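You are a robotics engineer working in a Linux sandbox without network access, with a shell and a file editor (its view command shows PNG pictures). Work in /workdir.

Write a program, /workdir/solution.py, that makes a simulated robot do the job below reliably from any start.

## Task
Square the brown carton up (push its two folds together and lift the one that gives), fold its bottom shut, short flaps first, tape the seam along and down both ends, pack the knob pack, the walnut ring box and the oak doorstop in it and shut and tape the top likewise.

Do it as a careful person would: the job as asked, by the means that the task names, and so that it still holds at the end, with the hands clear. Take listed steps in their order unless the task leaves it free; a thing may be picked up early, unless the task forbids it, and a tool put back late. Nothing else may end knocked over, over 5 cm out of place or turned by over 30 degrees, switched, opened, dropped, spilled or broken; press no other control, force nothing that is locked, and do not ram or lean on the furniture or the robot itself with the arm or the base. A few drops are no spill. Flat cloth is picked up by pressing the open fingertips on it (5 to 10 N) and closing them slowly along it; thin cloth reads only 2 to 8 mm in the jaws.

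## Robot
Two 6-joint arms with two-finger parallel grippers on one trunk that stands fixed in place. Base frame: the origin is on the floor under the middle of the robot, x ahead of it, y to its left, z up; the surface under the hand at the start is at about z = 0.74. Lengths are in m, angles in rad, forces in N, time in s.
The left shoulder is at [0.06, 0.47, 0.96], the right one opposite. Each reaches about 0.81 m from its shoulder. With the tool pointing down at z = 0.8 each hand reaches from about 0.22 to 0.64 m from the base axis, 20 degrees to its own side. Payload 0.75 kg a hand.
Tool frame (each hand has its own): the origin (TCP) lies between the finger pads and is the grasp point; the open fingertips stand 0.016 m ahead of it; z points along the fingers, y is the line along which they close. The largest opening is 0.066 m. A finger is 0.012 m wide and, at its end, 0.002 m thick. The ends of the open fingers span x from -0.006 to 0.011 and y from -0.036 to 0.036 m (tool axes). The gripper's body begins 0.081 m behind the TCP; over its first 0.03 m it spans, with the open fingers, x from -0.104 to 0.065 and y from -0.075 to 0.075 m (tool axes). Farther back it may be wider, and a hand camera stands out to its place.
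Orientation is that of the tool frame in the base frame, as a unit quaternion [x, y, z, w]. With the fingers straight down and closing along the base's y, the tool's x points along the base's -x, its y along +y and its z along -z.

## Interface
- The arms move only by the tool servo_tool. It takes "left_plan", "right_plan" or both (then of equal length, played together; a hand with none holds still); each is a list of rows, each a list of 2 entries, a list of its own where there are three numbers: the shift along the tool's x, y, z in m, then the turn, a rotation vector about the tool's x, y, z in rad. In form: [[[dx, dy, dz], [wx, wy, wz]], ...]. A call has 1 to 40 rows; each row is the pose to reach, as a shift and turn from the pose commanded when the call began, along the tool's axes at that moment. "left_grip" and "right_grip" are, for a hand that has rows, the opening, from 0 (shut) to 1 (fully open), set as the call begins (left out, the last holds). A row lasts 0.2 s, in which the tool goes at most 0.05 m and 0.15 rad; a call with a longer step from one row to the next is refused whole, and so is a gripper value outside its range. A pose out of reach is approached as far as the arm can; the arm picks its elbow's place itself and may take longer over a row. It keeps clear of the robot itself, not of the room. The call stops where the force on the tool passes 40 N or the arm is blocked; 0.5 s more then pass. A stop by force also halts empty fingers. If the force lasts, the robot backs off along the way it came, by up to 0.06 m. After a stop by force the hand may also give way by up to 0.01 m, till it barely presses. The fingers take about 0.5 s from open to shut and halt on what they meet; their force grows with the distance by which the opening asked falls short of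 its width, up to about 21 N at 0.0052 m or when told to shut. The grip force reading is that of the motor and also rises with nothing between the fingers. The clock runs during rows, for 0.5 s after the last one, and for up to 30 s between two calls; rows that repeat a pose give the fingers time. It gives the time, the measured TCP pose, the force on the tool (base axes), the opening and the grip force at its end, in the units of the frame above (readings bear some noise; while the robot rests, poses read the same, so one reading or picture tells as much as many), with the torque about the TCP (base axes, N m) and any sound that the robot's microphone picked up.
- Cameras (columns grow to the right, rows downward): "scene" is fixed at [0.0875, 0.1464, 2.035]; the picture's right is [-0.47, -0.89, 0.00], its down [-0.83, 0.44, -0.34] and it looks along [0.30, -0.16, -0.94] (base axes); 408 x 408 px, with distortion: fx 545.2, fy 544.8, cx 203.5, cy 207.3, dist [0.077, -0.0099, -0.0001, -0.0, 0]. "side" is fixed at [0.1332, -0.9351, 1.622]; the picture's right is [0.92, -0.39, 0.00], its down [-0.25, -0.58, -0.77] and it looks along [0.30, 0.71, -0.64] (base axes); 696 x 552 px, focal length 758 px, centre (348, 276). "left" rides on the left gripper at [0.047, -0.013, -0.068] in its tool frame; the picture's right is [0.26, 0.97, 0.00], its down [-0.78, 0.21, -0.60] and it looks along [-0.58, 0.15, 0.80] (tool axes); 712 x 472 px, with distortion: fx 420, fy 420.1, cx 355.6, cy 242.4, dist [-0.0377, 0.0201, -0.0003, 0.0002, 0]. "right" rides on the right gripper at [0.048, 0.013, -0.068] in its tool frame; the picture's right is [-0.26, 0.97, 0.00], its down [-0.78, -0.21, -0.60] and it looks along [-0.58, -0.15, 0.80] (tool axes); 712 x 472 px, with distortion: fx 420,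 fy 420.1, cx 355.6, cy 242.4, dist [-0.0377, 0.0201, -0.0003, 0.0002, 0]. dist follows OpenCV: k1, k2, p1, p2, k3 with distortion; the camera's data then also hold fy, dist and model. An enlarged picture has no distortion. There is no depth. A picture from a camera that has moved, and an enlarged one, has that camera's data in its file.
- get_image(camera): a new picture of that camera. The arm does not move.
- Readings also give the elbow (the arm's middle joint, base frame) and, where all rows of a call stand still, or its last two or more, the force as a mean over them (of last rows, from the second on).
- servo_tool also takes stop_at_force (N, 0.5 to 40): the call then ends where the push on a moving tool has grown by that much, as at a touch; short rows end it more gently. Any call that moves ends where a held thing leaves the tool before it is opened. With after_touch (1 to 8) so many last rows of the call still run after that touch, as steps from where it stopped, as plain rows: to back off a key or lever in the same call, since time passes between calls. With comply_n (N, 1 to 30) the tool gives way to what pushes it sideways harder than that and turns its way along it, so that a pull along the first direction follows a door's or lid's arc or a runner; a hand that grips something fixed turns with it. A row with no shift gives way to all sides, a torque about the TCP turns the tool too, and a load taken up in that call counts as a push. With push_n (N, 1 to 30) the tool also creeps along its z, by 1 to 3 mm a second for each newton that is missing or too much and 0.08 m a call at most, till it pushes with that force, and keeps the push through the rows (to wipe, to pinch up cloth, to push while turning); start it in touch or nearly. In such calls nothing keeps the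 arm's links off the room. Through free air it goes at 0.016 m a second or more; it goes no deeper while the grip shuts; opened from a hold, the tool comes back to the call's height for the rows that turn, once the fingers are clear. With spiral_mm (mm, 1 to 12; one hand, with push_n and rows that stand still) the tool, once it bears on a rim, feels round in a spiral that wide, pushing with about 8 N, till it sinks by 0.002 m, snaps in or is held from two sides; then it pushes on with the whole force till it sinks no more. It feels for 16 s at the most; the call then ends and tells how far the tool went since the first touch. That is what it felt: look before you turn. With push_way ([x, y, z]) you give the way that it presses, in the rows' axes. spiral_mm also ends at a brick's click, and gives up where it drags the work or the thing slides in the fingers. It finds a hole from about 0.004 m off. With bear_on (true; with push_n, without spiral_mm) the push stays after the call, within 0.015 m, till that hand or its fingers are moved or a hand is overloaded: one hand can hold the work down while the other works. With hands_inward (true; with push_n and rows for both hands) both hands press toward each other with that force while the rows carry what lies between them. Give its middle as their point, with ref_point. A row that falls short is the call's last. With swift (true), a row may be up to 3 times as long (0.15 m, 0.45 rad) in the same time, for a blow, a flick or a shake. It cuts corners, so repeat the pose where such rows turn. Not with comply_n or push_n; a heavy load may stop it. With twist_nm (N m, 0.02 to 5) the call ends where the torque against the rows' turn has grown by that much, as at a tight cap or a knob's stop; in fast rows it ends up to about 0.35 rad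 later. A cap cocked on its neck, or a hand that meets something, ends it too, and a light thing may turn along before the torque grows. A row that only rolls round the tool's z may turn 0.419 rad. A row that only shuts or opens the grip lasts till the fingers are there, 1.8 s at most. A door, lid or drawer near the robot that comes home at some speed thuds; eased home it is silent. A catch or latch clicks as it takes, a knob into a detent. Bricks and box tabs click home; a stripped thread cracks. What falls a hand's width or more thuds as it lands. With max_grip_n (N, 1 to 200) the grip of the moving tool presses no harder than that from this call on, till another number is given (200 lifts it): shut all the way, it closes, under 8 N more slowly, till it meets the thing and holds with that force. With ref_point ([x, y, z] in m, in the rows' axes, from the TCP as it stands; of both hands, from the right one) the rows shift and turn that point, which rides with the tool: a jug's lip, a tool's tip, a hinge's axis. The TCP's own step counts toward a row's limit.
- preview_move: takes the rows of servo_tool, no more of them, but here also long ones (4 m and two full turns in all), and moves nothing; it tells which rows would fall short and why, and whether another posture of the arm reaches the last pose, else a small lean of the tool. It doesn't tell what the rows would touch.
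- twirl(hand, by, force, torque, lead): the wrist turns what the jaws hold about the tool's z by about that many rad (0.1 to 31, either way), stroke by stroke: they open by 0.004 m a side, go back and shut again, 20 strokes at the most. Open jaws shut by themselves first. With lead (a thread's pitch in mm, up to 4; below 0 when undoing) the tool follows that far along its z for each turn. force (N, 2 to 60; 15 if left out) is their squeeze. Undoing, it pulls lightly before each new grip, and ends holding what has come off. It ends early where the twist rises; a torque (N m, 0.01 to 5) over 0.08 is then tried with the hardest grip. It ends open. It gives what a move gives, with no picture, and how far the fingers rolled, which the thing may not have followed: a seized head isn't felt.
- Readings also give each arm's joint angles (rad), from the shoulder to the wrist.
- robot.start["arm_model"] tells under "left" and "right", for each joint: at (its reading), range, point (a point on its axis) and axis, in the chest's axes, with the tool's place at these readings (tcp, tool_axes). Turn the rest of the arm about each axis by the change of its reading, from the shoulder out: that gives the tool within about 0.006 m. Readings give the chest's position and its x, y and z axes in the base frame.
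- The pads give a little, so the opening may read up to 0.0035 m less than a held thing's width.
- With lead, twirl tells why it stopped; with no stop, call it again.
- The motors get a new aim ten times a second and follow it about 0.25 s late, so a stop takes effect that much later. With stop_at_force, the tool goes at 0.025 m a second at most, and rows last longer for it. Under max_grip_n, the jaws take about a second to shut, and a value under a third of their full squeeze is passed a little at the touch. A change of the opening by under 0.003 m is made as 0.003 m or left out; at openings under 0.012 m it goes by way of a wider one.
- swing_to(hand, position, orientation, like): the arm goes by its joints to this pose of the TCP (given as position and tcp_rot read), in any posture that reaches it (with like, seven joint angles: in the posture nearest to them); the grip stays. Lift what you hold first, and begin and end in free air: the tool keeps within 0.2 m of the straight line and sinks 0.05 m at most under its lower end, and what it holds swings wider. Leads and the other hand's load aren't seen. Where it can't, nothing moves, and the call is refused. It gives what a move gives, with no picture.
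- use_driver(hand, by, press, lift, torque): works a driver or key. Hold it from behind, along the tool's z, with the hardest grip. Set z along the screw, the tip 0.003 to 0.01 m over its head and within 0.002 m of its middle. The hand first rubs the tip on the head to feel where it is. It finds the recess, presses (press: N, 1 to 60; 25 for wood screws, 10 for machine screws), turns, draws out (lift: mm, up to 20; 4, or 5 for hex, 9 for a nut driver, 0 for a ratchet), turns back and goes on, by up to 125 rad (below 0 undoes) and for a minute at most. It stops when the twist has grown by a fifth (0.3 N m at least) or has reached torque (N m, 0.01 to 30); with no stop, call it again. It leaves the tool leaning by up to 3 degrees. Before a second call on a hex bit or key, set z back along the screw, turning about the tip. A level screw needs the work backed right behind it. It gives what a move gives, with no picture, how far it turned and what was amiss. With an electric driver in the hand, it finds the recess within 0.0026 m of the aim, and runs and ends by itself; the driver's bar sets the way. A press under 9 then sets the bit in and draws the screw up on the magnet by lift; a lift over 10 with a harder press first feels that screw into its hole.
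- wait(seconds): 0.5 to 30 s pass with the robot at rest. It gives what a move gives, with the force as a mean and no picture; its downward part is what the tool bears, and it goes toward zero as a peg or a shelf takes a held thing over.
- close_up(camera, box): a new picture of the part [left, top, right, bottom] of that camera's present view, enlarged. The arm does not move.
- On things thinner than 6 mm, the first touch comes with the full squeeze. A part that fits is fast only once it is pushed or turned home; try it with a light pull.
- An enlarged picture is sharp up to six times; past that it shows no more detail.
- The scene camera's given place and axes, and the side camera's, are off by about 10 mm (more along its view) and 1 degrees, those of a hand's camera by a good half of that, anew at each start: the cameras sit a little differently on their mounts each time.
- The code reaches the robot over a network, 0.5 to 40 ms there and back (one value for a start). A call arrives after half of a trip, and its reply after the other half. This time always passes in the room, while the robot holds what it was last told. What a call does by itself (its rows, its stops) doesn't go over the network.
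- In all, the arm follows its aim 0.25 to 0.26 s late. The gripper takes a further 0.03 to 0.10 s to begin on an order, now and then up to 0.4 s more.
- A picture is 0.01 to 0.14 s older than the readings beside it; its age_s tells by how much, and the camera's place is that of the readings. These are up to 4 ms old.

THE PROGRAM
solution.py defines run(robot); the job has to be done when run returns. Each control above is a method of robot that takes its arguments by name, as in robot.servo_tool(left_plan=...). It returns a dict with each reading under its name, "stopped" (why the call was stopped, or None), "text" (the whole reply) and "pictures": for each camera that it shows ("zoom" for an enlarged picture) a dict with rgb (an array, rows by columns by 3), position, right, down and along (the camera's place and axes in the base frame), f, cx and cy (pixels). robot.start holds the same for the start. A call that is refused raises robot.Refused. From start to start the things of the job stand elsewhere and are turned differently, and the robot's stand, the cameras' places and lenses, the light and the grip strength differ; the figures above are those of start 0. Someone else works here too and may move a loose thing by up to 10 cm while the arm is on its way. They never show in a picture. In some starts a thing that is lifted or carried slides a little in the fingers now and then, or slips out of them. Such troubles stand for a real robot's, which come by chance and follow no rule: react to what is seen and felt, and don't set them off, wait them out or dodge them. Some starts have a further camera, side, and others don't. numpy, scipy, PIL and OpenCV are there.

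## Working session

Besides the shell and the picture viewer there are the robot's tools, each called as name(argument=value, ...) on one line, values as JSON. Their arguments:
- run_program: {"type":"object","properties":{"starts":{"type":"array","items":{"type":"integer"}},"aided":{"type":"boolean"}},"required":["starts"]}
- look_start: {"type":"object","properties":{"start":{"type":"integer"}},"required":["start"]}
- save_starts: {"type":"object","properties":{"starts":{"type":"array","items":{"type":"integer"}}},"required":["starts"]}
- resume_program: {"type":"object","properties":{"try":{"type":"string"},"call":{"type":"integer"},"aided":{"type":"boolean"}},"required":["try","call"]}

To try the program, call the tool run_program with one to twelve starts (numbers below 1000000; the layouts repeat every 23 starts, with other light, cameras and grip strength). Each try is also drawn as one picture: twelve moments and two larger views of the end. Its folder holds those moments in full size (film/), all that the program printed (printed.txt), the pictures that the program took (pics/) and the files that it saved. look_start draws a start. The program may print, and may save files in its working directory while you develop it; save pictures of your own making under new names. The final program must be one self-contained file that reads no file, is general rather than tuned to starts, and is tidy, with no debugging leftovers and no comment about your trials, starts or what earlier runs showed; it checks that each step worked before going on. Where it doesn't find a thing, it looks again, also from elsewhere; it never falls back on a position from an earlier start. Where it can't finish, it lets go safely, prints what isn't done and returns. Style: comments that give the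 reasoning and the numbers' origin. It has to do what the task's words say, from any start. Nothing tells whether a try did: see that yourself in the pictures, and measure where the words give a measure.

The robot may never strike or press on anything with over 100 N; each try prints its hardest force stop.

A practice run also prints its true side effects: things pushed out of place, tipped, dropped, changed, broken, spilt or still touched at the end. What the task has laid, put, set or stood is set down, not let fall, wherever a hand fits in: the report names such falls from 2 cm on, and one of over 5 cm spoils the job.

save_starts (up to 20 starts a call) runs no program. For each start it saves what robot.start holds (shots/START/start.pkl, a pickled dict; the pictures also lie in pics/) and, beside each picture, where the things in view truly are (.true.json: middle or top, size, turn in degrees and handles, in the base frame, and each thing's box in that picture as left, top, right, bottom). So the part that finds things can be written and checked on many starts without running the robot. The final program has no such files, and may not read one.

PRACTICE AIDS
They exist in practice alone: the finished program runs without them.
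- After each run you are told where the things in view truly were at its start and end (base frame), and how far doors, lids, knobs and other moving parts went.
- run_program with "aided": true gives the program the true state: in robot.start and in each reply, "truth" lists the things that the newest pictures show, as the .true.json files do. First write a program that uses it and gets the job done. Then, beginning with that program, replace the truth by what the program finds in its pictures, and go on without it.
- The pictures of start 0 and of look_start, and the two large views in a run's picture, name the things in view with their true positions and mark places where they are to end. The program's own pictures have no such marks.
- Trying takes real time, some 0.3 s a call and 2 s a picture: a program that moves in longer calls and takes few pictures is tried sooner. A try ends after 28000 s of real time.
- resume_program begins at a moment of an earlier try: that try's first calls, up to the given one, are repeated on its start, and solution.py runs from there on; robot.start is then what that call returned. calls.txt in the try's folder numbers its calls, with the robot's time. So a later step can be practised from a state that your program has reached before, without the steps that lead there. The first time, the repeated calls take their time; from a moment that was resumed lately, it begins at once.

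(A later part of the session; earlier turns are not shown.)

```bash
cd /workdir; cat src/d_things.py src/e_look.py
```

```text
# ------------------------------------------------------------------------------------------ things

# The carton, measured in pictures: half its length and width to the middle of the board, and so on.
HALF_LENGTH, HALF_WIDTH, WALL, FLAP, BOARD = 0.097, 0.067, 0.096, 0.066, 0.0035
HALF_FLAT = 0.1613


def card(view):
    return np.minimum(view.warm, 0.6) / 0.35


def reddish(view):
    return np.clip(view.red - 0.08, 0, 0.45) / 0.3


def crimson(view):
    """The gun's hub and handle are red rather than orange: 0.2 where they glare, up to 0.9; tape and card are below 0."""
    return np.clip(2 * view.red - view.warm, 0, 0.35) / 0.25


def white_or_blue(view):
    return np.clip(view.light, -0.1, 0.25) / 0.35 + np.clip(-view.warm, 0, 0.6) / 0.4


class Thing:
    """Something on the table. Its state is x, y and yaw, followed by whatever else its shape takes."""

    def __init__(self, name, shape, period, state=(0.44, -0.02, 0.0), spread=(), field=card, marks=None, area=(0.22, 0.3)):
        self.name, self.period, self.field = name, period, field
        self.shape = shape if callable(shape) else partial(list, shape)
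        self.marks = partial(list, marks) if marks else self.shape      # the parts that its field shows
        self.state, self.spread = np.array(state, float), np.r_[0.02, 0.02, 10.0, spread]
        self.home, self.area = state[:2], area      # where to search: a centre and its extent
        self.size = 2 * norm(np.vstack(self.shape(*state[3:]))[:, :2], axis=1).max()
        self.seen = False       # it is on the table, at its state
        self.known = False      # it has been there, at least

    @property
    def pose(self):
        return on_table(*self.state[:3])

    @property
    def top(self):
        return np.vstack(self.solids())[:, 2].max()

    def facing(self, yaw):
        """Of the poses in which it looks the same, the one nearest to a yaw."""
        return on_table(*self.state[:2], yaw + wrap(self.state[2] - yaw, self.period))

    def solids(self, state=None):
        state = self.state if state is None else state
        return [place(on_table(*state[:3]), solid) for solid in self.shape(*state[3:])]

    def outline(self, state):
        return [place(on_table(*state[:3]), solid) for solid in self.marks(*state[3:])]


class Item(Thing):
    """A thing to pack. It is taken across its y; `off_centre` is how far along its x a grip is still safe."""

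    def __init__(self, name, solid, period, off_centre, field=card):
        super().__init__(name, [solid], period, field=field)
        self.width, self.height, self.off_centre = np.ptp(solid[:, 1]), solid[:, 2].max(), off_centre
        self.wedge = period == 360
        self.opening = min(self.width + 0.02, FULL_OPEN)
        self.tries = 0      # at packing it

    def grip(self, turn, along, tilt, lean=0):
        """A hand's pose in the item's frame, with the fingertips at least 7 mm below its top."""
        tips = shift(along, 0, self.height - (0.013 if lean else 0.010))
        return turn_z(turn) @ tips @ turn_x(lean) @ turn_y(-tilt) @ DOWN @ shift(x=-0.0035)


def make_items():
    """The doorstop's +x is its tall end."""
    wedge = np.vstack([block((-55,), (-19, 19), (0, 4)), block((35, 50), (-19, 19), (34,)),
                       block((55,), (-19, 19), (0, 28))])
    return [Item("knob pack", block((-47.5, 47.5), (-25, 25), (0, 32)), 180, 0.033, white_or_blue),
            Item("oak doorstop", wedge, 360, 0.040),
            Item("walnut ring box", block((-27, 27), (-27, 27), (0, 38)), 90, 0.012)]


def cylinder(x, y, radius, zs):
    return np.array([(x + radius * cos(a), y + radius * sin(a), z) for a in range(0, 360, 15) for z in zs]) / 1000


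# The tape gun as it lies, its nose toward +x: roll and handle; hub and handle as they show; the middle of the roller.
GUN_SHAPE = [cylinder(38, 9, 54, (3, 53)),
             np.vstack([block((-152, -22), (-28.5, -6), (17, 39)), block((-152, -22), (-23.5, -11), (12, 44))])]
GUN_MARKS = [cylinder(39, 9, 37, (52, 55)),
             np.vstack([block((-152, -20), (-29.5, -5), (17, 39)), block((-152, -20), (-24.5, -10), (12, 44))])]
# Fallen on its hub, it shows its plate, which leaves in sight only the handle and a segment of the hub's other end.
FALLEN_SHAPE = [solid * (1, -1, 1) for solid in GUN_SHAPE]
FALLEN_MARKS = [np.minimum(cylinder(37, -9, 37, (53,)), (1, -0.024, 1)), np.minimum(GUN_MARKS[1] * (1, -1, 1), (-0.042, 1, 1))]
ROLLER = np.array([0.141, -0.050, 0.029])
# Seen edge on, the gun also shows its roller and the tape that runs to it. It can come to stand so, on roll and handle.
WHOLE_GUN = GUN_SHAPE + [np.vstack([cylinder(141, -50, 12.5, (5, 53)), block((79,), (43,), (5, 53))])]
STANDING_GUN = [place(shift(z=0.049) @ turn_y(-21) @ turn_x(-90) @ shift(z=-0.029), solid) for solid in WHOLE_GUN]

# Flat, the carton's x runs from the fold that stays down to the one that gives; +y is its top.
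FLAT_SHAPE = [block((-161.3, 161.3), (-48, 48), (0, 9)), block((-157.6, 157.6), (-114, 114), (0, 9))]


def lying_shape(angle):
    """The carton lying on a long wall, with its short walls at an angle to that; the origin is under that wall."""
    base = block((-98.5, 98.5), (-114, 114), (0,))
    return [np.vstack([base, base + (0.134 * cos(angle), 0, 0.134 * sin(angle) + BOARD)])]


def standing_shape(rim, shear, *flaps):
    """The standing carton, with x along the seam. An upper flap stands upright at 0 degrees and is shut at 90."""
    # The boards do not meet at the corners, the flaps still less than the walls. The short flaps fold a board lower.
    low = rim - BOARD
    solids = [np.vstack([block((-95, 95), (-68.5, 68.5), (1000 * rim,)), block((-93, 93), (-68.5, 68.5), (0,)),
                         block((-98.5, 98.5), (-65, 65), (1000 * low,)), block((-98.5, 98.5), (-63, 63), (0,))])]
    creases = [(0, HALF_LENGTH, low, 63), (180, HALF_LENGTH, low, 63), (90, HALF_WIDTH, rim, 93), (270, HALF_WIDTH, rim, 93)]
    for (turn, out, height, half), angle in zip(creases, flaps):
        solids.append(place(turn_z(turn) @ shift(out, 0, height) @ turn_y(-angle),
                            block((-1.7, 1.7), (-half, half), (0, 1000 * FLAP))))
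    return [solid @ np.array([[1, 0, 0], [sin(shear), cos(shear), 0], [0, 0, 1]]) for solid in solids]


class Plan:
    """The table seen from above as a grid of 4 mm cells, for telling what is in the way."""

    CELL, ORIGIN, SHAPE = 0.004, np.array([0.1, -0.7]), (300, 175)

    @classmethod
    def points(cls):
        rows, columns = np.indices(cls.SHAPE)
        return np.dstack([cls.ORIGIN + cls.CELL * np.dstack([columns, rows]), np.full(cls.SHAPE, TABLE)])

    @classmethod
    def covered(cls, solids, below=0.045, margin=0.0):
        """The cells under those parts of convex solids that are lower than `below` over the table."""
        cells = np.zeros(cls.SHAPE, np.uint8)
        for solid in solids:
            low, high = solid[solid[:, 2] < TABLE + below], solid[solid[:, 2] >= TABLE + below, None]
            if len(low):
                cuts = low + (high - low) * (TABLE + below - low[:, 2:]) / (high[..., 2:] - low[:, 2:])
                outline = (np.vstack([low, *cuts])[:, :2] - cls.ORIGIN) / cls.CELL
                cv2.fillConvexPoly(cells, cv2.convexHull(np.int32(outline * 16)), 1, shift=4)
        return cv2.distanceTransform(1 - cells, cv2.DIST_L2, 3) <= margin / cls.CELL if margin else cells > 0


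class Watcher(Rig):
    """Finds the things and keeps track of them."""

    def __init__(self, robot):
        super().__init__(robot)
        self.carton = Thing("carton", FLAT_SHAPE, 180, (0.43, -0.15, 0.0))
        self.gun = Thing("tape gun", GUN_SHAPE, 360, (0.46, -0.46, 0.0), field=crimson, marks=GUN_MARKS, area=(0.13, 0.18))
        self.fallen_gun = Thing("tape gun", FALLEN_SHAPE, 360, (0.43, -0.38, 0.0), field=crimson, marks=FALLEN_MARKS)
        self.standing_gun = Thing("tape gun", STANDING_GUN, 360, (0.43, -0.38, 0.0), field=reddish)
        self.items = make_items()     # those not yet packed

    def obstacles(self):
        carton = self.carton
        return [(*carton.state[:2], carton.size / 2 + 0.03, carton.top + 0.025)] if carton.top > TABLE + 0.03 else []

    def others(self, thing):
        return [solid for other in (self.carton, self.gun, *self.items) if other.seen and other is not thing
                for solid in other.solids()]

    def match(self, thing, views, state, glimpse=False):
        """Takes the state that fits the pictures best near a given one, if they bear it out.

        If a glimpse will do, a thing that the arms hide almost wholly keeps its state unless what shows of it disagrees.
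        """
        loads = [place(arm.pose, solid) for arm in self.arms for solid in arm.load]
        for view in views:
            view.hidden = view.hidden + self.others(thing) + loads
        attempt = partial(fit, views, thing.field, thing.outline, spread=thing.spread, within=1.5 + 5 * thing.size)
        best = attempt(state)
        if best[1] < 0.7 and thing is not self.carton:      # a like-coloured edge nearby may have caught the fit
            nearby = (attempt(state + (*step, 0), reaches=(0.005, 0.003)) for step in 0.005 * np.r_[np.eye(2), -np.eye(2)])
            best = max(best, *nearby, key=lambda result: result[1])
        if isinstance(thing, Item) and thing.wedge:     # from above, a wedge's two ends look much alike
            turned = attempt(best[0] + (0, 0, 180))
            best = turned if turned[1] > best[1] + 0.1 else best
        state, support, in_sight = best
        self.note(thing, views, state, support, in_sight)
        stayed = thing.seen and norm(state[:2] - thing.state[:2]) < 0.008 and abs(state[2] - thing.state[2]) < 6
        if in_sight < 0.25:
            return glimpse and (in_sight < 0.12 or support > 0.7 and stayed)
        # Two long sides alone give up to 0.65, and the gun's hub alone tells no yaw; that will do only for what has
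        # not moved. The standing gun hides part of its outline behind its plate.
        needed = 0.58 if stayed and glimpse or thing is self.standing_gun else 0.7
        if support < needed or (thing.field is crimson and in_sight < 0.7 and not stayed):
            return False
        thing.state, thing.seen, thing.known = state, True, True
        return True

    def note(self, *args):
        pass

    def close_view(self, thing, state):
        return self.zoom(np.vstack(thing.solids(state)).mean(0), 1.15 * thing.size + 0.08)

    def glance(self, thing, glimpse=False):
        """Looks where the thing was, with the arms where they are."""
        return self.match(thing, [self.close_view(thing, thing.state)], thing.state, glimpse)

    def search_in(self, thing, view, centre, extent):
        centre, field = np.r_[centre, TABLE], thing.field(view) * (1 - view.mask(self.others(thing)))
        yaws = thing.state[2] + np.arange(-thing.period / 2, thing.period / 2, 5 if thing.size > 0.2 else 10)
        # A thing looks the same only over a part of the picture, so a wide area is searched in tiles.
        counts = np.int32(np.divide(extent, 0.2 * norm(view.pose[:3, 3] - centre))) + 1
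        tiles = itertools.product(*(np.linspace(-e, e, 2 * n + 1)[1::2] for e, n in zip(extent, counts)), [0])
        scan = partial(search, view, field, thing.marks(*thing.state[3:]), yaws=yaws)
        _, x, y, _ = max(scan(centre + tile, extent / counts) for tile in tiles)
        _, *found = scan(np.array([x, y, TABLE]), (0.04, 0.04))     # as it looks just there
        return np.r_[found, thing.state[3:]]

    def find(self, thing):
        if not self.look_for(thing):
            raise Failed(f"the {thing.name} is not to be seen")

    def look_for(self, thing):
        """Looks where the thing was, then round about and all over the table from above, then from both hands."""
        if thing.seen and self.glance(thing):
            return True
        self.park()
        x, y = thing.state[:2]
        around, halves = ((x, y), (0.11, 0.11)), [((0.44, y), (0.22, 0.2)) for y in (0.1, -0.45)]
        for centre, extent in [around] * thing.known + [(thing.home, thing.area), *halves]:
            state = self.search_in(thing, self.zoom(np.r_[centre, TABLE], 0.75), centre, extent)
            if self.match(thing, [self.close_view(thing, state)], state):
                return True
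        # From these poses a hand sees the table from its front edge on.
        for y in sorted((0.2, 0.08, -0.12, -0.33, -0.45, -0.57), key=lambda y: abs(y - thing.state[1]))[:4]:
            arm = self.left if y > 0 else self.right
            if arm.busy or arm.load:
                continue
            self.approach({arm: [shift(0.27, y, 1.0) @ turn_y(10) @ DOWN]}, grip=1.0, hold=2)
            view = self.hand_view(arm)
            state = self.search_in(thing, view, (0.44, y), (0.22, 0.2))
            self.park(arm)
            if self.match(thing, [view], state):
                return True
        thing.seen = False
        return False

    def close_in(self, thing, plan, by_hand=False, nearer=None, **options):
        """Brings the hands to the first poses of plan() and looks again, as somebody may have moved the thing.

        nearer() takes a hand on from there to just over the thing, for a last look.
        """
        def stayed():
            return np.all(np.less(distance(before, thing.pose), (0.015, 0.2)))

        def in_view():
            views = [self.hand_view(arm) for arm in paths] if by_hand else [self.close_view(thing, thing.state)]
            return self.match(thing, views, thing.state, glimpse=True) and stayed()

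        false_alarms = 0    # with the hands in the way, the view may be too poor to tell
        for _ in range(6):
            paths, before = plan(), thing.pose
            self.approach(paths, hold=2, **options)
            self.learn(paths)
            if false_alarms == 2 or in_view():
                if nearer is None:
                    return
                nearer()
                state = thing.state
                if false_alarms or in_view():
                    thing.state = state     # the last look shows too little of it to improve on that
                    return
                self.debug("late")
                self.move({arm: path[0] for arm, path in paths.items()})
            self.park()
            self.find(thing)
            false_alarms += stayed()
        raise Failed(f"the {thing.name} is not where the hands go for it")
```

```bash
cd /workdir; cat src/f_items.py src/k_pack.py
```

```text
# ------------------------------------------------------------------------------------ moving items

WORK = np.array([0.37, -0.03])      # where both hands reach all of the standing carton
# What the standing carton takes up as it is turned there, and the hands' bulky sides as they turn it over.
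STANDING_ROOM = [place(on_table(*WORK), solid) for solid in (
    cylinder(0, 0, 125, (0, 160)), block((-50, 50), (150, 215), (0, 160)), block((-50, 50), (-215, -150), (0, 160)))]
PACKING_PLACE = on_table(*WORK) @ shift(-0.005, 0.015)      # the left arm is at full stretch here
PACK_TILT = 24      # lifts the hand's bulky side over the carton's standing flap

# A way to take an item: the arm, and the hand's pose in the item's frame.
Way = namedtuple("Way", "arm grip")


class Handler(Watcher):
    """Picks the items up and sets them aside."""

    packing = False     # the carton stands where it will while the next item is taken up

    def survey(self):
        """Finds everything, and which part of the table is there to set things on."""
        for thing in (self.carton, self.gun, *self.items):
            self.find(thing)
        self.park()
        # The things have been laid out well clear of the stands.
        self.left.far = self.right.far = far = max(self.left.far, np.vstack(self.others(None))[:, 0].max() + 0.025)
        x, y, _ = Plan.points().T.swapaxes(1, 2)
        self.table = self.table_top(self.overview()) & (x > 0.282) & (x < far - 0.009) & (y > self.gun.state[1])
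        self.feel_table()

    def table_top(self, view):
        """The cells of the grey surface that runs on from between the things without a sharp edge; its shadows are soft."""
        points = Plan.points()
        pixels = view.project(points)
        steps = cv2.morphologyEx(np.dstack([view.light, view.warm]), cv2.MORPH_GRADIENT, np.ones((3, 3))).max(2)
        light, warm, step = sample(view.light, pixels, -9.0), sample(view.warm, pixels), sample(steps, pixels)
        bare = (light > -0.7) & (light < 0.25) & (np.abs(warm) < 0.2) & (step < 0.15)
        _, parts = cv2.connectedComponents(cv2.morphologyEx(np.uint8(bare), cv2.MORPH_OPEN, np.ones((7, 7))))
        feet = np.vstack(self.others(None))
        between = Plan.covered([np.array([thing.pose[:3, 3] for thing in (self.carton, self.gun, *self.items)])])
        top = Plan.covered([np.vstack([feet, points[np.isin(parts, parts[between]) & (parts > 0)]])], 1.0)
        return cv2.erode(np.uint8(top), np.ones((3, 3))) > 0    # which keeps things off its wooden edge

    def feel_table(self):
        """Lowers each shut hand on a bare spot until it stays behind, which ties the heights of arms and camera to the table."""
        touches = []
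        for arm in self.arms:
            spots = Plan.points()[self.table & ~Plan.covered(self.others(None), 1.0, 0.035)]
            spots = (shift(*spot) @ DOWN for spot in spots[np.argsort(norm(spots - (*WORK, TABLE), axis=1))])
            spot = next(spot for spot in spots if norm(arm.wrist(spot)) < arm.REACH - 0.02)
            self.approach({arm: [shift(z=0.1) @ spot, spot]}, grip=0.0)
            self.move({arm: shift(z=0.058) @ spot})     # no thing is this tall, in case one is put there
            self.learn([arm])
            while arm.pose[2, 3] - arm.goal[2, 3] < 0.006:
                if arm.goal[2, 3] < TABLE - 0.03:
                    raise Failed("the table is not felt")
                self.rise([arm], -0.008 if arm.goal[2, 3] > TABLE + 0.01 else -0.004)
            touches.append((arm, arm.joints, inv(arm.nominal(arm.joints)) @ arm.reading))
            self.debug("felt %.4f" % arm.pose[2, 3])
            self.rise([arm], 0.1)
            self.park(arm)
            for thing in (self.carton, *self.items):
                self.find(thing)
            if (Plan.covered(self.others(None), 1.0, 0.018) & Plan.covered([spot[None, :3, 3]])).any():
                raise Failed("something has been put where the table was to be felt")
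        self.touches = touches
        self.solve()

    @staticmethod
    def over(hand):
        """A pose short of a grip, from which the hand's camera sees what is to be gripped."""
        return shift(z=0.03) @ hand @ shift(0.02, 0, -0.05)

    def in_the_way_of(self, item, *more, margin=0.0):
        """Heights over the table, each with the cells in which something reaches up to it."""
        solids = self.others(item) + list(more)
        return [(high, Plan.covered([s for s in solids if low < s[:, 2].max() - TABLE <= high], 1.0, margin))
                for low, high in ((0.015, 0.042), (0.042, 0.065), (0.065, 0.18))]

    @staticmethod
    def has_room(start, end, width, blocked):
        """Whether a hand passes from one pose to another without meeting anything."""
        solids = [np.vstack(ends) for ends in zip(hand_at(start, width), hand_at(end, width))]
        return not any(cells.any() and (Plan.covered(solids, height) & cells).any() for height, cells in blocked)

    def can_work(self, arm, hand, item, blocked):
        """Whether the arm gets down to a grip on the table, with room for the opened fingers."""
        if norm(arm.wrist(hand)) > arm.REACH - 0.005 or not self.has_room(self.over(hand), hand, item.opening, blocked):
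            return False
        posture = arm.posture_for([hand, self.over(hand)])
        return posture is not None and posture[4] > 0 and arm.stays_clear([posture], TABLE + 0.003, margin=0.01)

    def ways(self, item, pose, blocked, leans):
        """The ways to take an item at a pose: those that serve for packing, and others for each of the leans.

        A hand that tilts along the item, or leans a little across it, reaches farther.
        """
        grips = [item.grip(turn, item.off_centre, PACK_TILT) for turn in range(0, 360, item.period)]
        for lean, tilt, turn in itertools.product(leans, (20, 0, 45, -20, -45), range(0, 360, min(item.period, 180))):
            along = 0.03 * cos(turn) if item.wedge else -0.8 * item.off_centre * tilt / 45
            grips.append(item.grip(turn, along, tilt, lean))
        return (Way(arm, grip) for grip, arm in itertools.product(grips, self.arms)
                if self.can_work(arm, pose @ grip, item, blocked))

    def free_spots(self, item, zones):
        """Poses for the item on the table, outside the zones and clear of all else; the remotest first."""
        gun = place(self.gun.pose, np.vstack([*GUN_SHAPE, ROLLER]))
        taken = [Plan.covered(self.others(item), 1.0, 0.018), Plan.covered([gun], 1.0, 0.045), *zones]
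        free, points, spots = np.uint8(self.table & ~np.any(taken, axis=0)), Plan.points(), []
        for yaw in range(0, 360, 30):
            corners = place(turn_z(yaw), item.shape()[0])[:, :2] / Plan.CELL + 17
            footprint = cv2.fillConvexPoly(np.zeros((35, 35), np.uint8), cv2.convexHull(np.int32(corners + 0.5)), 1)
            spots += [(x, y, yaw) for x, y, _ in points[cv2.erode(free, footprint) > 0]]
        spots = np.random.default_rng(0).permutation(spots)[:400]
        return [on_table(*spot) for spot in sorted(spots, key=lambda spot: -spot[0] - abs(spot[1]))]

    def plan_move(self, item, zones):
        """A way and a spot outside the first zone, and as many more as can be; if possible one to pack the item from.

        Where no arm reaches both the item and such a spot, it is a spot from which the other arm can go on.
        """
        def moves(start, spots, leans):
            ways = list(self.ways(item, start, now, leans))
            return ((way, spot) for spot in spots for way in ways if self.can_work(way.arm, spot @ way.grip, item, now))

        now = self.in_the_way_of(item)
        carton = place(self.carton.facing(0) if self.packing else PACKING_PLACE, block((-105, 105), (-76, 76), (0, 166)))
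        later, ample = (self.in_the_way_of(item, carton, margin=margin) for margin in (0, 0.008))
        midway = self.free_spots(item, [])
        midway.sort(key=lambda spot: norm(spot[:2, 3] - (0.3, -0.1 * np.sign(item.state[1]))))
        demands = [(zones[:count], leans) for count in range(len(zones), 0, -1) for leans in ((), (0,))]
        for outside, leans in demands or [([], ())]:
            goals = [spot for spot in self.free_spots(item, outside) if any(self.ways(item, spot, later, leans))]
            goals.sort(key=lambda spot: not any(self.ways(item, shift(0.008) @ spot, ample, leans)))    # some to spare
            relays = (move for move in itertools.islice(moves(item.pose, midway, (0, 15, -15)), 0, 100, 10)
                      if any(moves(move[1], goals, (0,))))
            direct = itertools.chain(moves(item.pose, goals, (0,)), moves(item.pose, goals, (15, -15)))
            if move := next(direct, None) or next(relays, None):
                return move
        return None

    def seat(self, arm, grip, shape, field, views, swivels=(0,), twist=0.02):
        """Sees how a thing sits in the fingers, where it may slide and swivel. Returns that grip and how well it fits."""
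        def solids(x):
            return [place(arm.pose @ motion(x[:3], x[3:]) @ inv(grip), solid) for solid in shape]

        spread = np.array([0.005, 0.001, 0.005, twist, 0.07, twist])
        found, support, _ = max((fit(views, field, solids, np.radians([0, 0, 0, 0, swivel, 0]), spread)
                                 for swivel in swivels), key=lambda result: result[1])
        self.debug("seat", found, support, (views, solids(found), arm.pose))
        grip = grip @ inv(motion(found[:3], found[3:])) if support > 0.55 else grip
        arm.load = [place(inv(grip), solid) for solid in shape]
        return grip, support

    def check_hold(self, arm, item, grip):
        if arm.width < 0.012:
            raise Failed(f"the {item.name} is not in the hand")
        return self.seat(arm, grip, item.shape(), item.field, [self.hand_view(arm)])[0]

    def pick(self, item, choose):
        """Takes the item up as choose() has it, which returns a way and a place; returns arm, grip and that place."""
        def plan():
            chosen[:] = way, _ = choose()
            hand = item.pose @ way.grip
            return {way.arm: [self.over(hand), hand]}

        def nearer():
            arm, grip = chosen[0]
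            self.settle({arm: shift(z=0.028) @ item.pose @ grip}, step=0.015)

        chosen = []
        self.close_in(item, plan, by_hand=True, nearer=nearer, grip=item.opening / FULL_OPEN)
        (arm, grip), target = chosen
        hand = item.pose @ grip
        self.lower(arm, hand, step=0.01, within=0.0025)
        self.grip([arm], 0)
        item.seen = False
        arm.load = [place(inv(grip), solid) for solid in item.shape()]
        arm.put_back = partial(self.set_down, arm, item, grip, item.pose)
        self.move({arm: [shift(z=0.025) @ hand, self.over(hand)]}, step=0.015)
        if abs(arm.width - item.width) > 0.008:
            raise Failed(f"the {item.name} is not held squarely")
        self.check_hold(arm, item, grip)
        return arm, grip, target

    def set_down(self, arm, item, grip, spot):
        self.approach({arm: [self.over(spot @ grip), spot @ grip]}, hold=2)
        self.learn([arm])
        seat = self.check_hold(arm, item, grip)
        # What has swivelled in the fingers is levelled by the table.
        hand = shift(*(spot @ seat)[:3, 3] - (spot @ grip)[:3, 3]) @ spot @ grip
        self.settle({arm: shift(z=0.025) @ hand}, within=0.003)
        self.settle({arm: hand}, step=0.008, within=0.003)
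        self.grip([arm], item.opening)
        item.state, item.seen = np.r_[spot[:2, 3], yaw_of(spot)], True
        self.move({arm: [shift(z=0.025) @ hand, self.over(hand)]})
        self.park(arm)

    def pulls(self, item, blocked):
        """The shifts toward the robot that bring an item to where it can be gripped, the shortest first."""
        start = item.solids()[0]
        taken = Plan.covered(self.others(item), 1.0, 0.01) & ~Plan.covered([start], margin=0.006)
        for length, heading in itertools.product(np.arange(0.04, 0.21, 0.02), (180, 160, 200, 140, 220, 120, 240)):
            pull = length * np.array([cos(heading), sin(heading), 0])
            if (Plan.covered([np.vstack([start, start + pull])]) & taken | Plan.covered([start + pull]) & ~self.table).any():
                continue
            if all(any(self.ways(item, shift(*share * pull) @ item.pose, blocked, (0,))) for share in (1, 0.8)):    # it may lag
                yield pull

    def rake_plan(self, item):
        """An arm, and the way on which its shut fingertips draw an item in.

        They bear on a flat top, a little behind its middle so that it does not tip. The wedge would shoot away
        from under them, so they reach over it and hook its far side.
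        """
        def hand(arm, tip, lean):
            outward = np.degrees(np.arctan2(*(tip - arm.shoulder)[1::-1]))
            return shift(*tip) @ turn_z(outward) @ turn_y(-lean) @ DOWN @ shift(x=-0.0085)

        blocked = self.in_the_way_of(item, margin=0.005)
        for pull in self.pulls(item, blocked):
            way = pull / norm(pull)
            if item.wedge and abs(way @ item.pose[:3, 1]) < 0.8:
                continue
            tip = place(item.pose, (0.008, 0, 0.009)) - 0.046 * way if item.wedge else place(item.pose, (0, 0, item.height))
            for lean, arm in itertools.product((40, 46) if item.wedge else (40, 46, 52, 57), self.arms):
                ends = [hand(arm, tip - 0.005 * way, lean), hand(arm, tip + pull + item.wedge * 0.015 * way, 30)]
                # With the wrist nearer than 0.46 m, so flat a hand would be in line with the forearm.
                if (all(0.46 < norm(arm.wrist(pose)) < arm.REACH - 0.01 for pose in ends)
                        and self.has_room(*ends, 0, blocked) and arm.posture_for(ends) is not None):
                    return arm, ends[:1] + interpolate({0: ends[0]}, {0: ends[1:]}, 0.015, 0.1)[0]
        raise Failed(f"there is no way to get at the {item.name}")

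    def rake(self, item):
        """Draws in an item that no grip gets at. The hand goes out to it in a straight line, as the leaflets are near."""
        def plan():
            chosen[:] = arm, path = self.rake_plan(item)
            return {arm: [shift(z=0.07) @ path[-1], shift(z=0.05) @ path[0], *path]}

        def nearer():
            arm, path = chosen
            self.settle({arm: [shift(z=high) @ path[0] for high in (0.05, 0.03)]}, within=0.004)

        chosen = []
        self.close_in(item, plan, nearer=nearer, grip=0.0)
        arm, path = chosen
        if item.wedge:
            self.lower(arm, path[0], step=0.008, within=0.003)
            self.move({arm: path}, step=0.01)
            self.rise([arm], 0.07)
        else:
            self.slide({arm: path})
        item.state[:2] += (path[-1] - path[0])[:2, 3]
        self.park(arm)

    def set_aside(self, item, zones):
        def choose():
            if move := self.plan_move(item, zones):
                return move
            raise Failed(f"there is no room for the {item.name}")

        self.find(item)
        if any(self.ways(item, item.pose, self.in_the_way_of(item), (0, 15, -15))):
            arm, grip, spot = self.pick(item, choose)
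            self.set_down(arm, item, grip, spot)
        else:
            self.rake(item)

    def rearrange(self, misplaced, zones):
        """Sets items aside until none is misplaced. Where one cannot be moved, its neighbour makes room for the hand."""
        stuck = []
        for _ in range(10):
            for item in self.items:
                self.find(item)
            if not any(map(misplaced, self.items)):
                return
            # From left to right, as the room on the left is scarce and only the left arm reaches it.
            item = min(filter(misplaced, self.items), key=lambda item: (stuck.count(item), -item.state[1]))
            neighbours = sorted(self.items, key=lambda other: norm(other.state[:2] - item.state[:2]))[1:]
            if stuck.count(item) > len(neighbours) + 1:
                break
            if item in stuck and neighbours:
                self.succeeds(self.set_aside, neighbours[(stuck.count(item) - 1) % len(neighbours)],
                              [Plan.covered(item.solids(), margin=0.11), *zones, Plan.covered(STANDING_ROOM)])
            if not self.succeeds(self.set_aside, item, zones):
                stuck.append(item)
        raise Failed("the items cannot be put where they are needed")

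    def make_room(self, needed, *later):
        """Clears the items from under the solids of the next step, and if possible from those of later ones."""
        crowded = Plan.covered(needed, margin=0.008)
        self.rearrange(lambda item: (Plan.covered(item.solids()) & crowded).any(),
                       [Plan.covered(solids, margin=0.016) for solids in (needed, *later, STANDING_ROOM)])


# ----------------------------------------------------------------------------------------- packing

# Where the fingertips let each item go along the seam, how the hand leans for that, and how high the item then is.
# The finger rail just fits between the short flaps, so the hand leans to reach toward the ends.
STOWAGE = {"knob pack": (0.056, 24, 0.018), "oak doorstop": (-0.052, -23, 0.018), "walnut ring box": (-0.002, 0, 0.008)}
FLOOR = 0.008


class Packer(Taper):
    """Lays the items side by side across the upright carton."""

    def stow_path(self, arm, item, grip):
        """The hand's poses from over the carton down to where it lets go.

        The item goes in at the middle. Lower down it moves close to the far long wall, which makes room for the
        hand's camera on the near side and brings the hand's bulky side clear of the far flap.
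        """
        along, lean, high = STOWAGE[item.name]
        nominal = turn_y(-PACK_TILT) @ DOWN
        grip = turn_z(90 * round(yaw_of(nominal @ inv(grip)) / 90)) @ grip
        off_centre = grip[0, 3]

        def hand(share, across, up):
            tip = (share * along, -arm.side * across, FLOOR + grip[2, 3] + up)
            return self.carton.facing(0) @ shift(*tip) @ turn_y(-share * lean) @ turn_z(-90 * arm.side) @ nominal

        aside = min(0.048, off_centre + 0.060 - np.vstack(item.shape())[:, 0].max())
        return [hand(0, off_centre - 0.03, 0.20), hand(0, off_centre, 0.175), hand(0, off_centre, 0.135),
                hand(0, aside, 0.085), hand(1, aside, 0.06), hand(1, aside, high)]

    def packing_ways(self, item):
        return self.ways(item, item.pose, self.in_the_way_of(item), leans=())

    def gets_at(self, item, carton):
        """Whether the item could be taken for packing, at once or after being set elsewhere, with the carton at a pose."""
        state, self.carton.state = self.carton.state, np.r_[carton[:2, 3], 0, self.carton.state[3:]]
        result = any(self.packing_ways(item)) or self.plan_move(item, [])
        self.carton.state = state
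        return result

    def pack(self):
        def choose():
            aside = PACKING_PLACE @ shift(y=-0.14 if item.state[1] > -0.06 else 0.08)
            if not self.gets_at(item, self.carton.facing(0)) and self.gets_at(item, aside):
                self.turn_by_flap(aside, slack=2.5)     # the other hand slides it back
            self.rearrange(lambda other: other is item and not any(self.packing_ways(item)), [])
            return next(self.packing_ways(item)), None

        self.packing = False
        self.turn_by_flap(PACKING_PLACE, slack=1.25)
        self.packing = True
        for item in self.items:
            self.find(item)
        # The ring box goes in last, between the others, unless they have proved hard to get at.
        item = min(self.items, key=lambda item: item.tries + 1.6 * (item.period == 90) - 0.5 * any(self.packing_ways(item)))
        item.tries += 1
        arm, grip, _ = self.pick(item, choose)
        if not self.in_place(PACKING_PLACE, slack=2.5):
            self.turn_by_flap(PACKING_PLACE, slack=1.25)
        arm.busy = True
        self.close_in(self.carton, lambda: {arm: self.stow_path(arm, item, grip)})
        path = self.stow_path(arm, item, self.check_hold(arm, item, grip))
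        self.settle({arm: path[1]})
        for pose in path[2:-1]:
            self.settle({arm: pose}, step=0.01, turn=0.08, within=0.003)
        for aside in (0, -0.008, 0.008, 0):     # it is not forced down on an item that is in its way
            self.move({arm: [shift(aside) @ pose for pose in path[-2:]]}, step=0.01)
            if arm.pressure < 4:
                self.catch_up([arm], 0.003)
                break
        self.debug("stow")
        slipped = arm.width < item.width - 0.007
        self.grip([arm], item.width + 0.01)
        arm.busy = False
        self.move({arm: path[-2::-1]}, step=0.015)
        self.debug("packed")
        self.park(arm)
        if slipped and self.look_for(item):      # if it is not on the table, it has fallen into the carton
            raise Failed(f"the {item.name} has fallen beside the carton")
        self.items.remove(item)
```

```bash
cd /workdir; cat src/b_view.py
```

```text
# ---------------------------------------------------------------------------------------- pictures

# The part of the table that the job's things stand on; much of it is bare at any time.
TABLE_PATCH = np.dstack([*np.meshgrid(np.linspace(0.3, 0.6, 60), np.linspace(-0.55, 0.25, 160)),
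                         np.full((160, 60), TABLE)])


class View:
    """A picture with its camera; `fix` takes the camera from its reported pose to its true one."""

    def __init__(self, picture, fix, tint=None, hidden=()):
        self.rgb = cv2.GaussianBlur(picture["rgb"].astype(np.float32), (0, 0), 0.8)
        axes = np.column_stack([picture["right"], picture["down"], picture["along"]])
        self.reported = motion(picture["position"], Rotation.from_matrix(axes).as_rotvec())
        self.pose = fix @ self.reported
        self.focal = np.array([picture["f"], picture.get("fy", picture["f"])])
        self.centre = np.array([picture["cx"], picture["cy"]])
        self.radial = picture.get("dist", (0, 0))[:2]
        self.size = np.array(self.rgb.shape[1::-1])
        self.hidden = [solid for solid in hidden if place(inv(self.pose), solid)[:, 2].min() > 0.02]

        # Log ratios of the channels, taken from those of the grey table, cancel colour cast and shadows.
        red, green, blue = np.log(self.rgb + 8).transpose(2, 0, 1)
        tones = np.dstack([green, red - blue, red - green])
        pixels = self.project(TABLE_PATCH)
        ground = sample(tones, pixels)[self.shows(pixels)]
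        ground = ground if len(ground) > 50 else tones[::8, ::8].reshape(-1, 3)
        ground = ground[ground[:, 0] > np.percentile(ground[:, 0], 85) - 0.5]
        apart = np.abs(ground[:, 1] - (np.percentile(ground[:, 1], 25) if tint is None else tint[0]))
        ground = np.median(ground[apart <= apart.min() + 0.06], axis=0)
        self.tint = ground[1:] if tint is None else tint
        self.light, self.warm, self.red = (tones - np.float32([ground[0], *self.tint])).transpose(2, 0, 1)

    def project(self, points, pose=None):
        local = place(inv(self.pose if pose is None else pose), points)
        flat = local[..., :2] / np.maximum(local[..., 2:], 0.01)
        r2 = np.minimum((flat ** 2).sum(-1, keepdims=True), 2.0)
        return self.centre + self.focal * flat * (1 + self.radial[0] * r2 + self.radial[1] * r2 ** 2)

    def shows(self, pixels, margin=3):
        return np.all((pixels >= margin) & (pixels < self.size - margin), axis=-1)

    def pixel_size(self, point):
        return place(inv(self.pose), point)[..., 2] / self.focal[0]

    def onto(self, points, height):
        """Where the lines of sight through points meet a level plane."""
        rays = points - self.pose[:3, 3]
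        return self.pose[:3, 3] + rays * ((height - self.pose[2, 3]) / rays[..., 2:])

    def mask(self, solids):
        """Which pixels lie within the outline of any of the convex solids."""
        mask = np.zeros(self.rgb.shape[:2], np.uint8)
        for solid in solids:
            cv2.fillConvexPoly(mask, cv2.convexHull(np.int32(self.project(solid) * 16)), 1, shift=4)
        return mask

    def covers(self, solids, pixels):
        return sample(self.mask(solids), pixels[None])[0] > 0


def sample(image, pixels, outside=0.0):
    return cv2.remap(image, pixels.astype(np.float32), None, cv2.INTER_LINEAR, borderValue=outside)


class Edges:
    """Points on the outline of convex solids, each matched to the place nearby where a field drops.

    A field is a picture that is about 1 on the thing looked for and about 0 on the table.
    """

    def __init__(self, view, field, solids, reach, hidden=()):
        corners = np.vstack(solids)
        pixels = view.project(corners)
        scale = view.pixel_size(corners.mean(0))
        shares, normals, start = [], [], 0
        for solid in solids:
            hull = start + cv2.convexHull(pixels[start:start + len(solid)].astype(np.float32),
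                                          returnPoints=False).ravel()
            for a, b in zip(hull, np.roll(hull, -1)):
                along = pixels[b] - pixels[a]
                count = min(int(norm(along) * scale / 0.003 + 0.7), 200)
                for t in (np.arange(count) + 0.5) / max(count, 1):
                    shares.append(np.bincount([a, b], [1 - t, t], len(corners)))
                    normals.append(np.array([along[1], -along[0]]) / norm(along))
            start += len(solid)
        shares, normals = np.array(shares), np.array(normals)
        points = view.project(shares @ corners)
        beside = points + normals * max(0.002 / scale, 3)
        outline = ~view.covers(solids, beside)
        free = outline & view.shows(points, 6) & ~view.covers([*view.hidden, *hidden], beside)
        self.expected, self.in_sight = int(free.sum()), free.sum() / max(outline.sum(), 1)

        # The drop across 3 pixels to either side, at each offset along the outward normal.
        offsets = np.arange(-int(reach / scale) - 5, int(reach / scale) + 6)
        lines = points[:, None] + offsets[:, None] * normals[:, None]
        aside = normals[:, None, ::-1] * (1.5, -1.5)
        profile = sum(sample(field, lines + k * aside, np.nan) for k in (-1, 0, 1)) / 3
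        drop = np.nan_to_num(cv2.filter2D(profile, -1, np.array([[1, 2, 2, 0, -2, -2, -1]]) / 5))
        weight = 1 - 0.5 * (offsets / offsets[-1]) ** 2
        best = 4 + np.argmax((drop * weight)[:, 4:-4], axis=1)
        before, peak, after = (drop[np.arange(len(best)), best + k] for k in (-1, 0, 1))
        keep = free & (peak > 0.2) & (peak >= np.maximum(before, after))
        offset = offsets[best] + 0.5 * (after - before) / np.maximum(2 * peak - before - after, 1e-6)
        self.view, self.scale = view, scale
        self.shares, self.normals = shares[keep], normals[keep]
        self.found = (points + offset[:, None] * normals)[keep]

    def gaps(self, solids, camera=None):
        """How far the solids' outline lies from the edges found, in millimetres."""
        pixels = self.view.project(self.shares @ np.vstack(solids), camera)
        return ((pixels - self.found) * self.normals).sum(1) * self.scale * 1000

    def support(self, solids, within):
        """The share of the outline that lies within so many millimetres of an edge."""
        return (np.abs(self.gaps(solids)) < within).sum() / max(self.expected, 1)


def robust(gaps, scale=1.0):
    """Residuals whose squares level off, so that stray edges have little say."""
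    return np.sign(gaps) * scale * np.sqrt(np.log1p((gaps / scale) ** 2))


def fit(views, field, shape, guess, spread, reaches=(0.012, 0.006, 0.003), within=2.0):
    """Adjusts the numbers that `shape` takes until its outline lies on the pictures' edges.

    Returns them with the share of the visible outline that agrees and the share that is visible.
    """
    def residuals(steps, scale):
        solids = shape(guess + steps * spread)
        return np.concatenate([steps] + [robust(e.gaps(solids), scale) / scale for e in edges])

    steps = np.zeros(len(guess))
    for reach in reaches:
        edges = [Edges(view, field(view), shape(guess + steps * spread), reach) for view in views]
        steps = least_squares(residuals, steps, args=(300 * reach,), max_nfev=15).x
    found = guess + steps * spread
    support = np.average([e.support(shape(found), within) for e in edges], weights=[e.expected + 1 for e in edges])
    return found, support, max(e.in_sight for e in edges)


def search(view, field, solids, centre, extent, yaws, grid=0.003):
    """The best coarse match of solids, given about the origin, within an extent of a centre: (score, x, y, yaw).

    The field should be high within the solids and low in a band around them. The picture is laid out
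    on a level plane for this, so that the shape looks much the same everywhere.
    """
    corners = np.vstack(solids)
    height = centre[2] + corners[:, 2].mean()
    half = int((1.15 * norm(view.onto(corners + centre, height)[:, :2] - centre[:2], axis=1).max() + 0.015) / grid)
    play = np.int32(np.divide(extent, grid))
    xs, ys = np.meshgrid(*(centre[i] + np.arange(-half - play[i], half + play[i] + 1) * grid for i in (0, 1)))
    field = np.where(view.mask(view.hidden), 0.3, np.clip(field, 0, 1)).astype(np.float32)
    flat = sample(field, view.project(np.dstack([xs, ys, np.full_like(xs, height)])), 0.3)
    band = cv2.getStructuringElement(cv2.MORPH_ELLIPSE, (2 * int(0.008 / grid) + 1,) * 2)
    best = (-np.inf,)
    for yaw in yaws:
        mask = np.zeros((2 * half + 1,) * 2, np.float32)
        for solid in solids:
            shadow = view.onto(place(shift(*centre) @ turn_z(yaw), solid), height)[:, :2] - centre[:2]
            cv2.fillConvexPoly(mask, cv2.convexHull(np.int32((shadow / grid + half) * 16)), 1, shift=4)
        around = cv2.dilate(mask, band) - mask
        scores = cv2.matchTemplate(flat, mask / mask.sum() - around / around.sum(), cv2.TM_CCORR)
        _, top, _, spot = cv2.minMaxLoc(scores)
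        best = max(best, (top, *(centre[:2] + (spot - play) * grid), yaw))
    return best
```

```bash
cd /workdir; ls; ls runs | tail -30; wc -l src/*.py solution.py; cat src/e_look.py
```

```text
__pycache__
dev
pics
runs
shots
solution.py
src
start0
115_start149
115_start150
115_start152
115_start153
115_start158
116_start172
116_start173
116_start174
116_start175
116_start176
116_start177
116_start178
116_start179
116_start180
116_start181
116_start182
116_start183
117_start179
118_start148
118_start150
118_start152
118_start158
118_start179
118_start184
118_start185
118_start186
118_start187
118_start188
118_start189
118_start190
   495 src/a_core.py
   168 src/b_view.py
   137 src/c_cal.py
   145 src/d_things.py
   131 src/e_look.py
   294 src/f_items.py
   150 src/g_square.py
   182 src/h_flip.py
   111 src/i_flaps.py
   374 src/j_tape.py
    82 src/k_pack.py
    81 src/z_job.py
  2321 solution.py
  4671 total


class Watcher(Rig):
    """Finds the things and keeps track of them."""

    def __init__(self, robot):
        super().__init__(robot)
        self.carton = Thing("carton", FLAT_SHAPE, 180, (0.43, -0.15, 0.0))
        self.gun = Thing("tape gun", GUN_SHAPE, 360, (0.46, -0.46, 0.0), field=crimson, marks=GUN_MARKS, area=(0.13, 0.18))
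        self.fallen_gun = Thing("tape gun", FALLEN_SHAPE, 360, (0.43, -0.38, 0.0), field=crimson, marks=FALLEN_MARKS)
        self.standing_gun = Thing("tape gun", STANDING_GUN, 360, (0.43, -0.38, 0.0), field=reddish)
        self.items = make_items()     # those not yet packed

    def obstacles(self):
        carton = self.carton
        return [(*carton.state[:2], carton.size / 2 + 0.03, carton.top + 0.025)] if carton.top > TABLE + 0.03 else []

    def others(self, thing):
        return [solid for other in (self.carton, self.gun, *self.items) if other.seen and other is not thing
                for solid in other.solids()]

    def match(self, thing, views, state, glimpse=False):
        """Takes the state that fits the pictures best near a given one, if they bear it out.

        If a glimpse will do, a thing that the arms hide almost wholly keeps its state unless what shows of it disagrees.
        """
        loads = [place(arm.pose, solid) for arm in self.arms for solid in arm.load]
        for view in views:
            view.hidden = view.hidden + self.others(thing) + loads
        attempt = partial(fit, views, thing.field, thing.outline, spread=thing.spread, within=1.5 + 5 * thing.size)
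        best = attempt(state)
        if best[1] < 0.7 and thing is not self.carton:      # a like-coloured edge nearby may have caught the fit
            nearby = (attempt(state + (*step, 0), reaches=(0.005, 0.003)) for step in 0.005 * np.r_[np.eye(2), -np.eye(2)])
            best = max(best, *nearby, key=lambda result: result[1])
        if isinstance(thing, Item) and thing.wedge:     # from above, a wedge's two ends look much alike
            turned = attempt(best[0] + (0, 0, 180))
            best = turned if turned[1] > best[1] + 0.1 else best
        state, support, in_sight = best
        self.note(thing, views, state, support, in_sight)
        stayed = thing.seen and norm(state[:2] - thing.state[:2]) < 0.008 and abs(state[2] - thing.state[2]) < 6
        if in_sight < 0.25:
            return glimpse and (in_sight < 0.12 or support > 0.7 and stayed)
        # Two long sides alone give up to 0.65, and the gun's hub alone tells no yaw; that will do only for what has
        # not moved. The standing gun hides part of its outline behind its plate.
        needed = 0.58 if stayed and glimpse or thing is self.standing_gun else 0.7
        if support < needed or (thing.field is crimson and in_sight < 0.7 and not stayed):
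            return False
        thing.state, thing.seen, thing.known = state, True, True
        return True

    def note(self, *args):
        pass

    def close_view(self, thing, state):
        return self.zoom(np.vstack(thing.solids(state)).mean(0), 1.15 * thing.size + 0.08)

    def glance(self, thing, glimpse=False):
        """Looks where the thing was, with the arms where they are."""
        return self.match(thing, [self.close_view(thing, thing.state)], thing.state, glimpse)

    def search_in(self, thing, view, centre, extent):
        centre, field = np.r_[centre, TABLE], thing.field(view) * (1 - view.mask(self.others(thing)))
        yaws = thing.state[2] + np.arange(-thing.period / 2, thing.period / 2, 5 if thing.size > 0.2 else 10)
        # A thing looks the same only over a part of the picture, so a wide area is searched in tiles.
        counts = np.int32(np.divide(extent, 0.2 * norm(view.pose[:3, 3] - centre))) + 1
        tiles = itertools.product(*(np.linspace(-e, e, 2 * n + 1)[1::2] for e, n in zip(extent, counts)), [0])
        scan = partial(search, view, field, thing.marks(*thing.state[3:]), yaws=yaws)
        _, x, y, _ = max(scan(centre + tile, extent / counts) for tile in tiles)
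        _, *found = scan(np.array([x, y, TABLE]), (0.04, 0.04))     # as it looks just there
        return np.r_[found, thing.state[3:]]

    def find(self, thing):
        if not self.look_for(thing):
            raise Failed(f"the {thing.name} is not to be seen")

    def look_for(self, thing):
        """Looks where the thing was, then round about and all over the table from above, then from both hands."""
        if thing.seen and self.glance(thing):
            return True
        self.park()
        x, y = thing.state[:2]
        around, halves = ((x, y), (0.11, 0.11)), [((0.44, y), (0.22, 0.2)) for y in (0.1, -0.45)]
        for centre, extent in [around] * thing.known + [(thing.home, thing.area), *halves]:
            state = self.search_in(thing, self.zoom(np.r_[centre, TABLE], 0.75), centre, extent)
            if self.match(thing, [self.close_view(thing, state)], state):
                return True
        # From these poses a hand sees the table from its front edge on.
        for y in sorted((0.2, 0.08, -0.12, -0.33, -0.45, -0.57), key=lambda y: abs(y - thing.state[1]))[:4]:
            arm = self.left if y > 0 else self.right
            if arm.busy or arm.load:
                continue
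            self.approach({arm: [shift(0.27, y, 1.0) @ turn_y(10) @ DOWN]}, grip=1.0, hold=2)
            view = self.hand_view(arm)
            state = self.search_in(thing, view, (0.44, y), (0.22, 0.2))
            self.park(arm)
            if self.match(thing, [view], state):
                return True
        thing.seen = False
        return False

    def close_in(self, thing, plan, by_hand=False, nearer=None, **options):
        """Brings the hands to the first poses of plan() and looks again, as somebody may have moved the thing.

        nearer() takes a hand on from there to just over the thing, for a last look.
        """
        def stayed():
            return np.all(np.less(distance(before, thing.pose), (0.015, 0.2)))

        def in_view():
            views = [self.hand_view(arm) for arm in paths] if by_hand else [self.close_view(thing, thing.state)]
            return self.match(thing, views, thing.state, glimpse=True) and stayed()

        false_alarms = 0    # with the hands in the way, the view may be too poor to tell
        for _ in range(6):
            paths, before = plan(), thing.pose
            self.approach(paths, hold=2, **options)
            self.learn(paths)
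            if false_alarms == 2 or in_view():
                if nearer is None:
                    return
                nearer()
                state = thing.state
                if false_alarms or in_view():
                    thing.state = state     # the last look shows too little of it to improve on that
                    return
                self.debug("late")
                self.move({arm: path[0] for arm, path in paths.items()})
            self.park()
            self.find(thing)
            false_alarms += stayed()
        raise Failed(f"the {thing.name} is not where the hands go for it")
```

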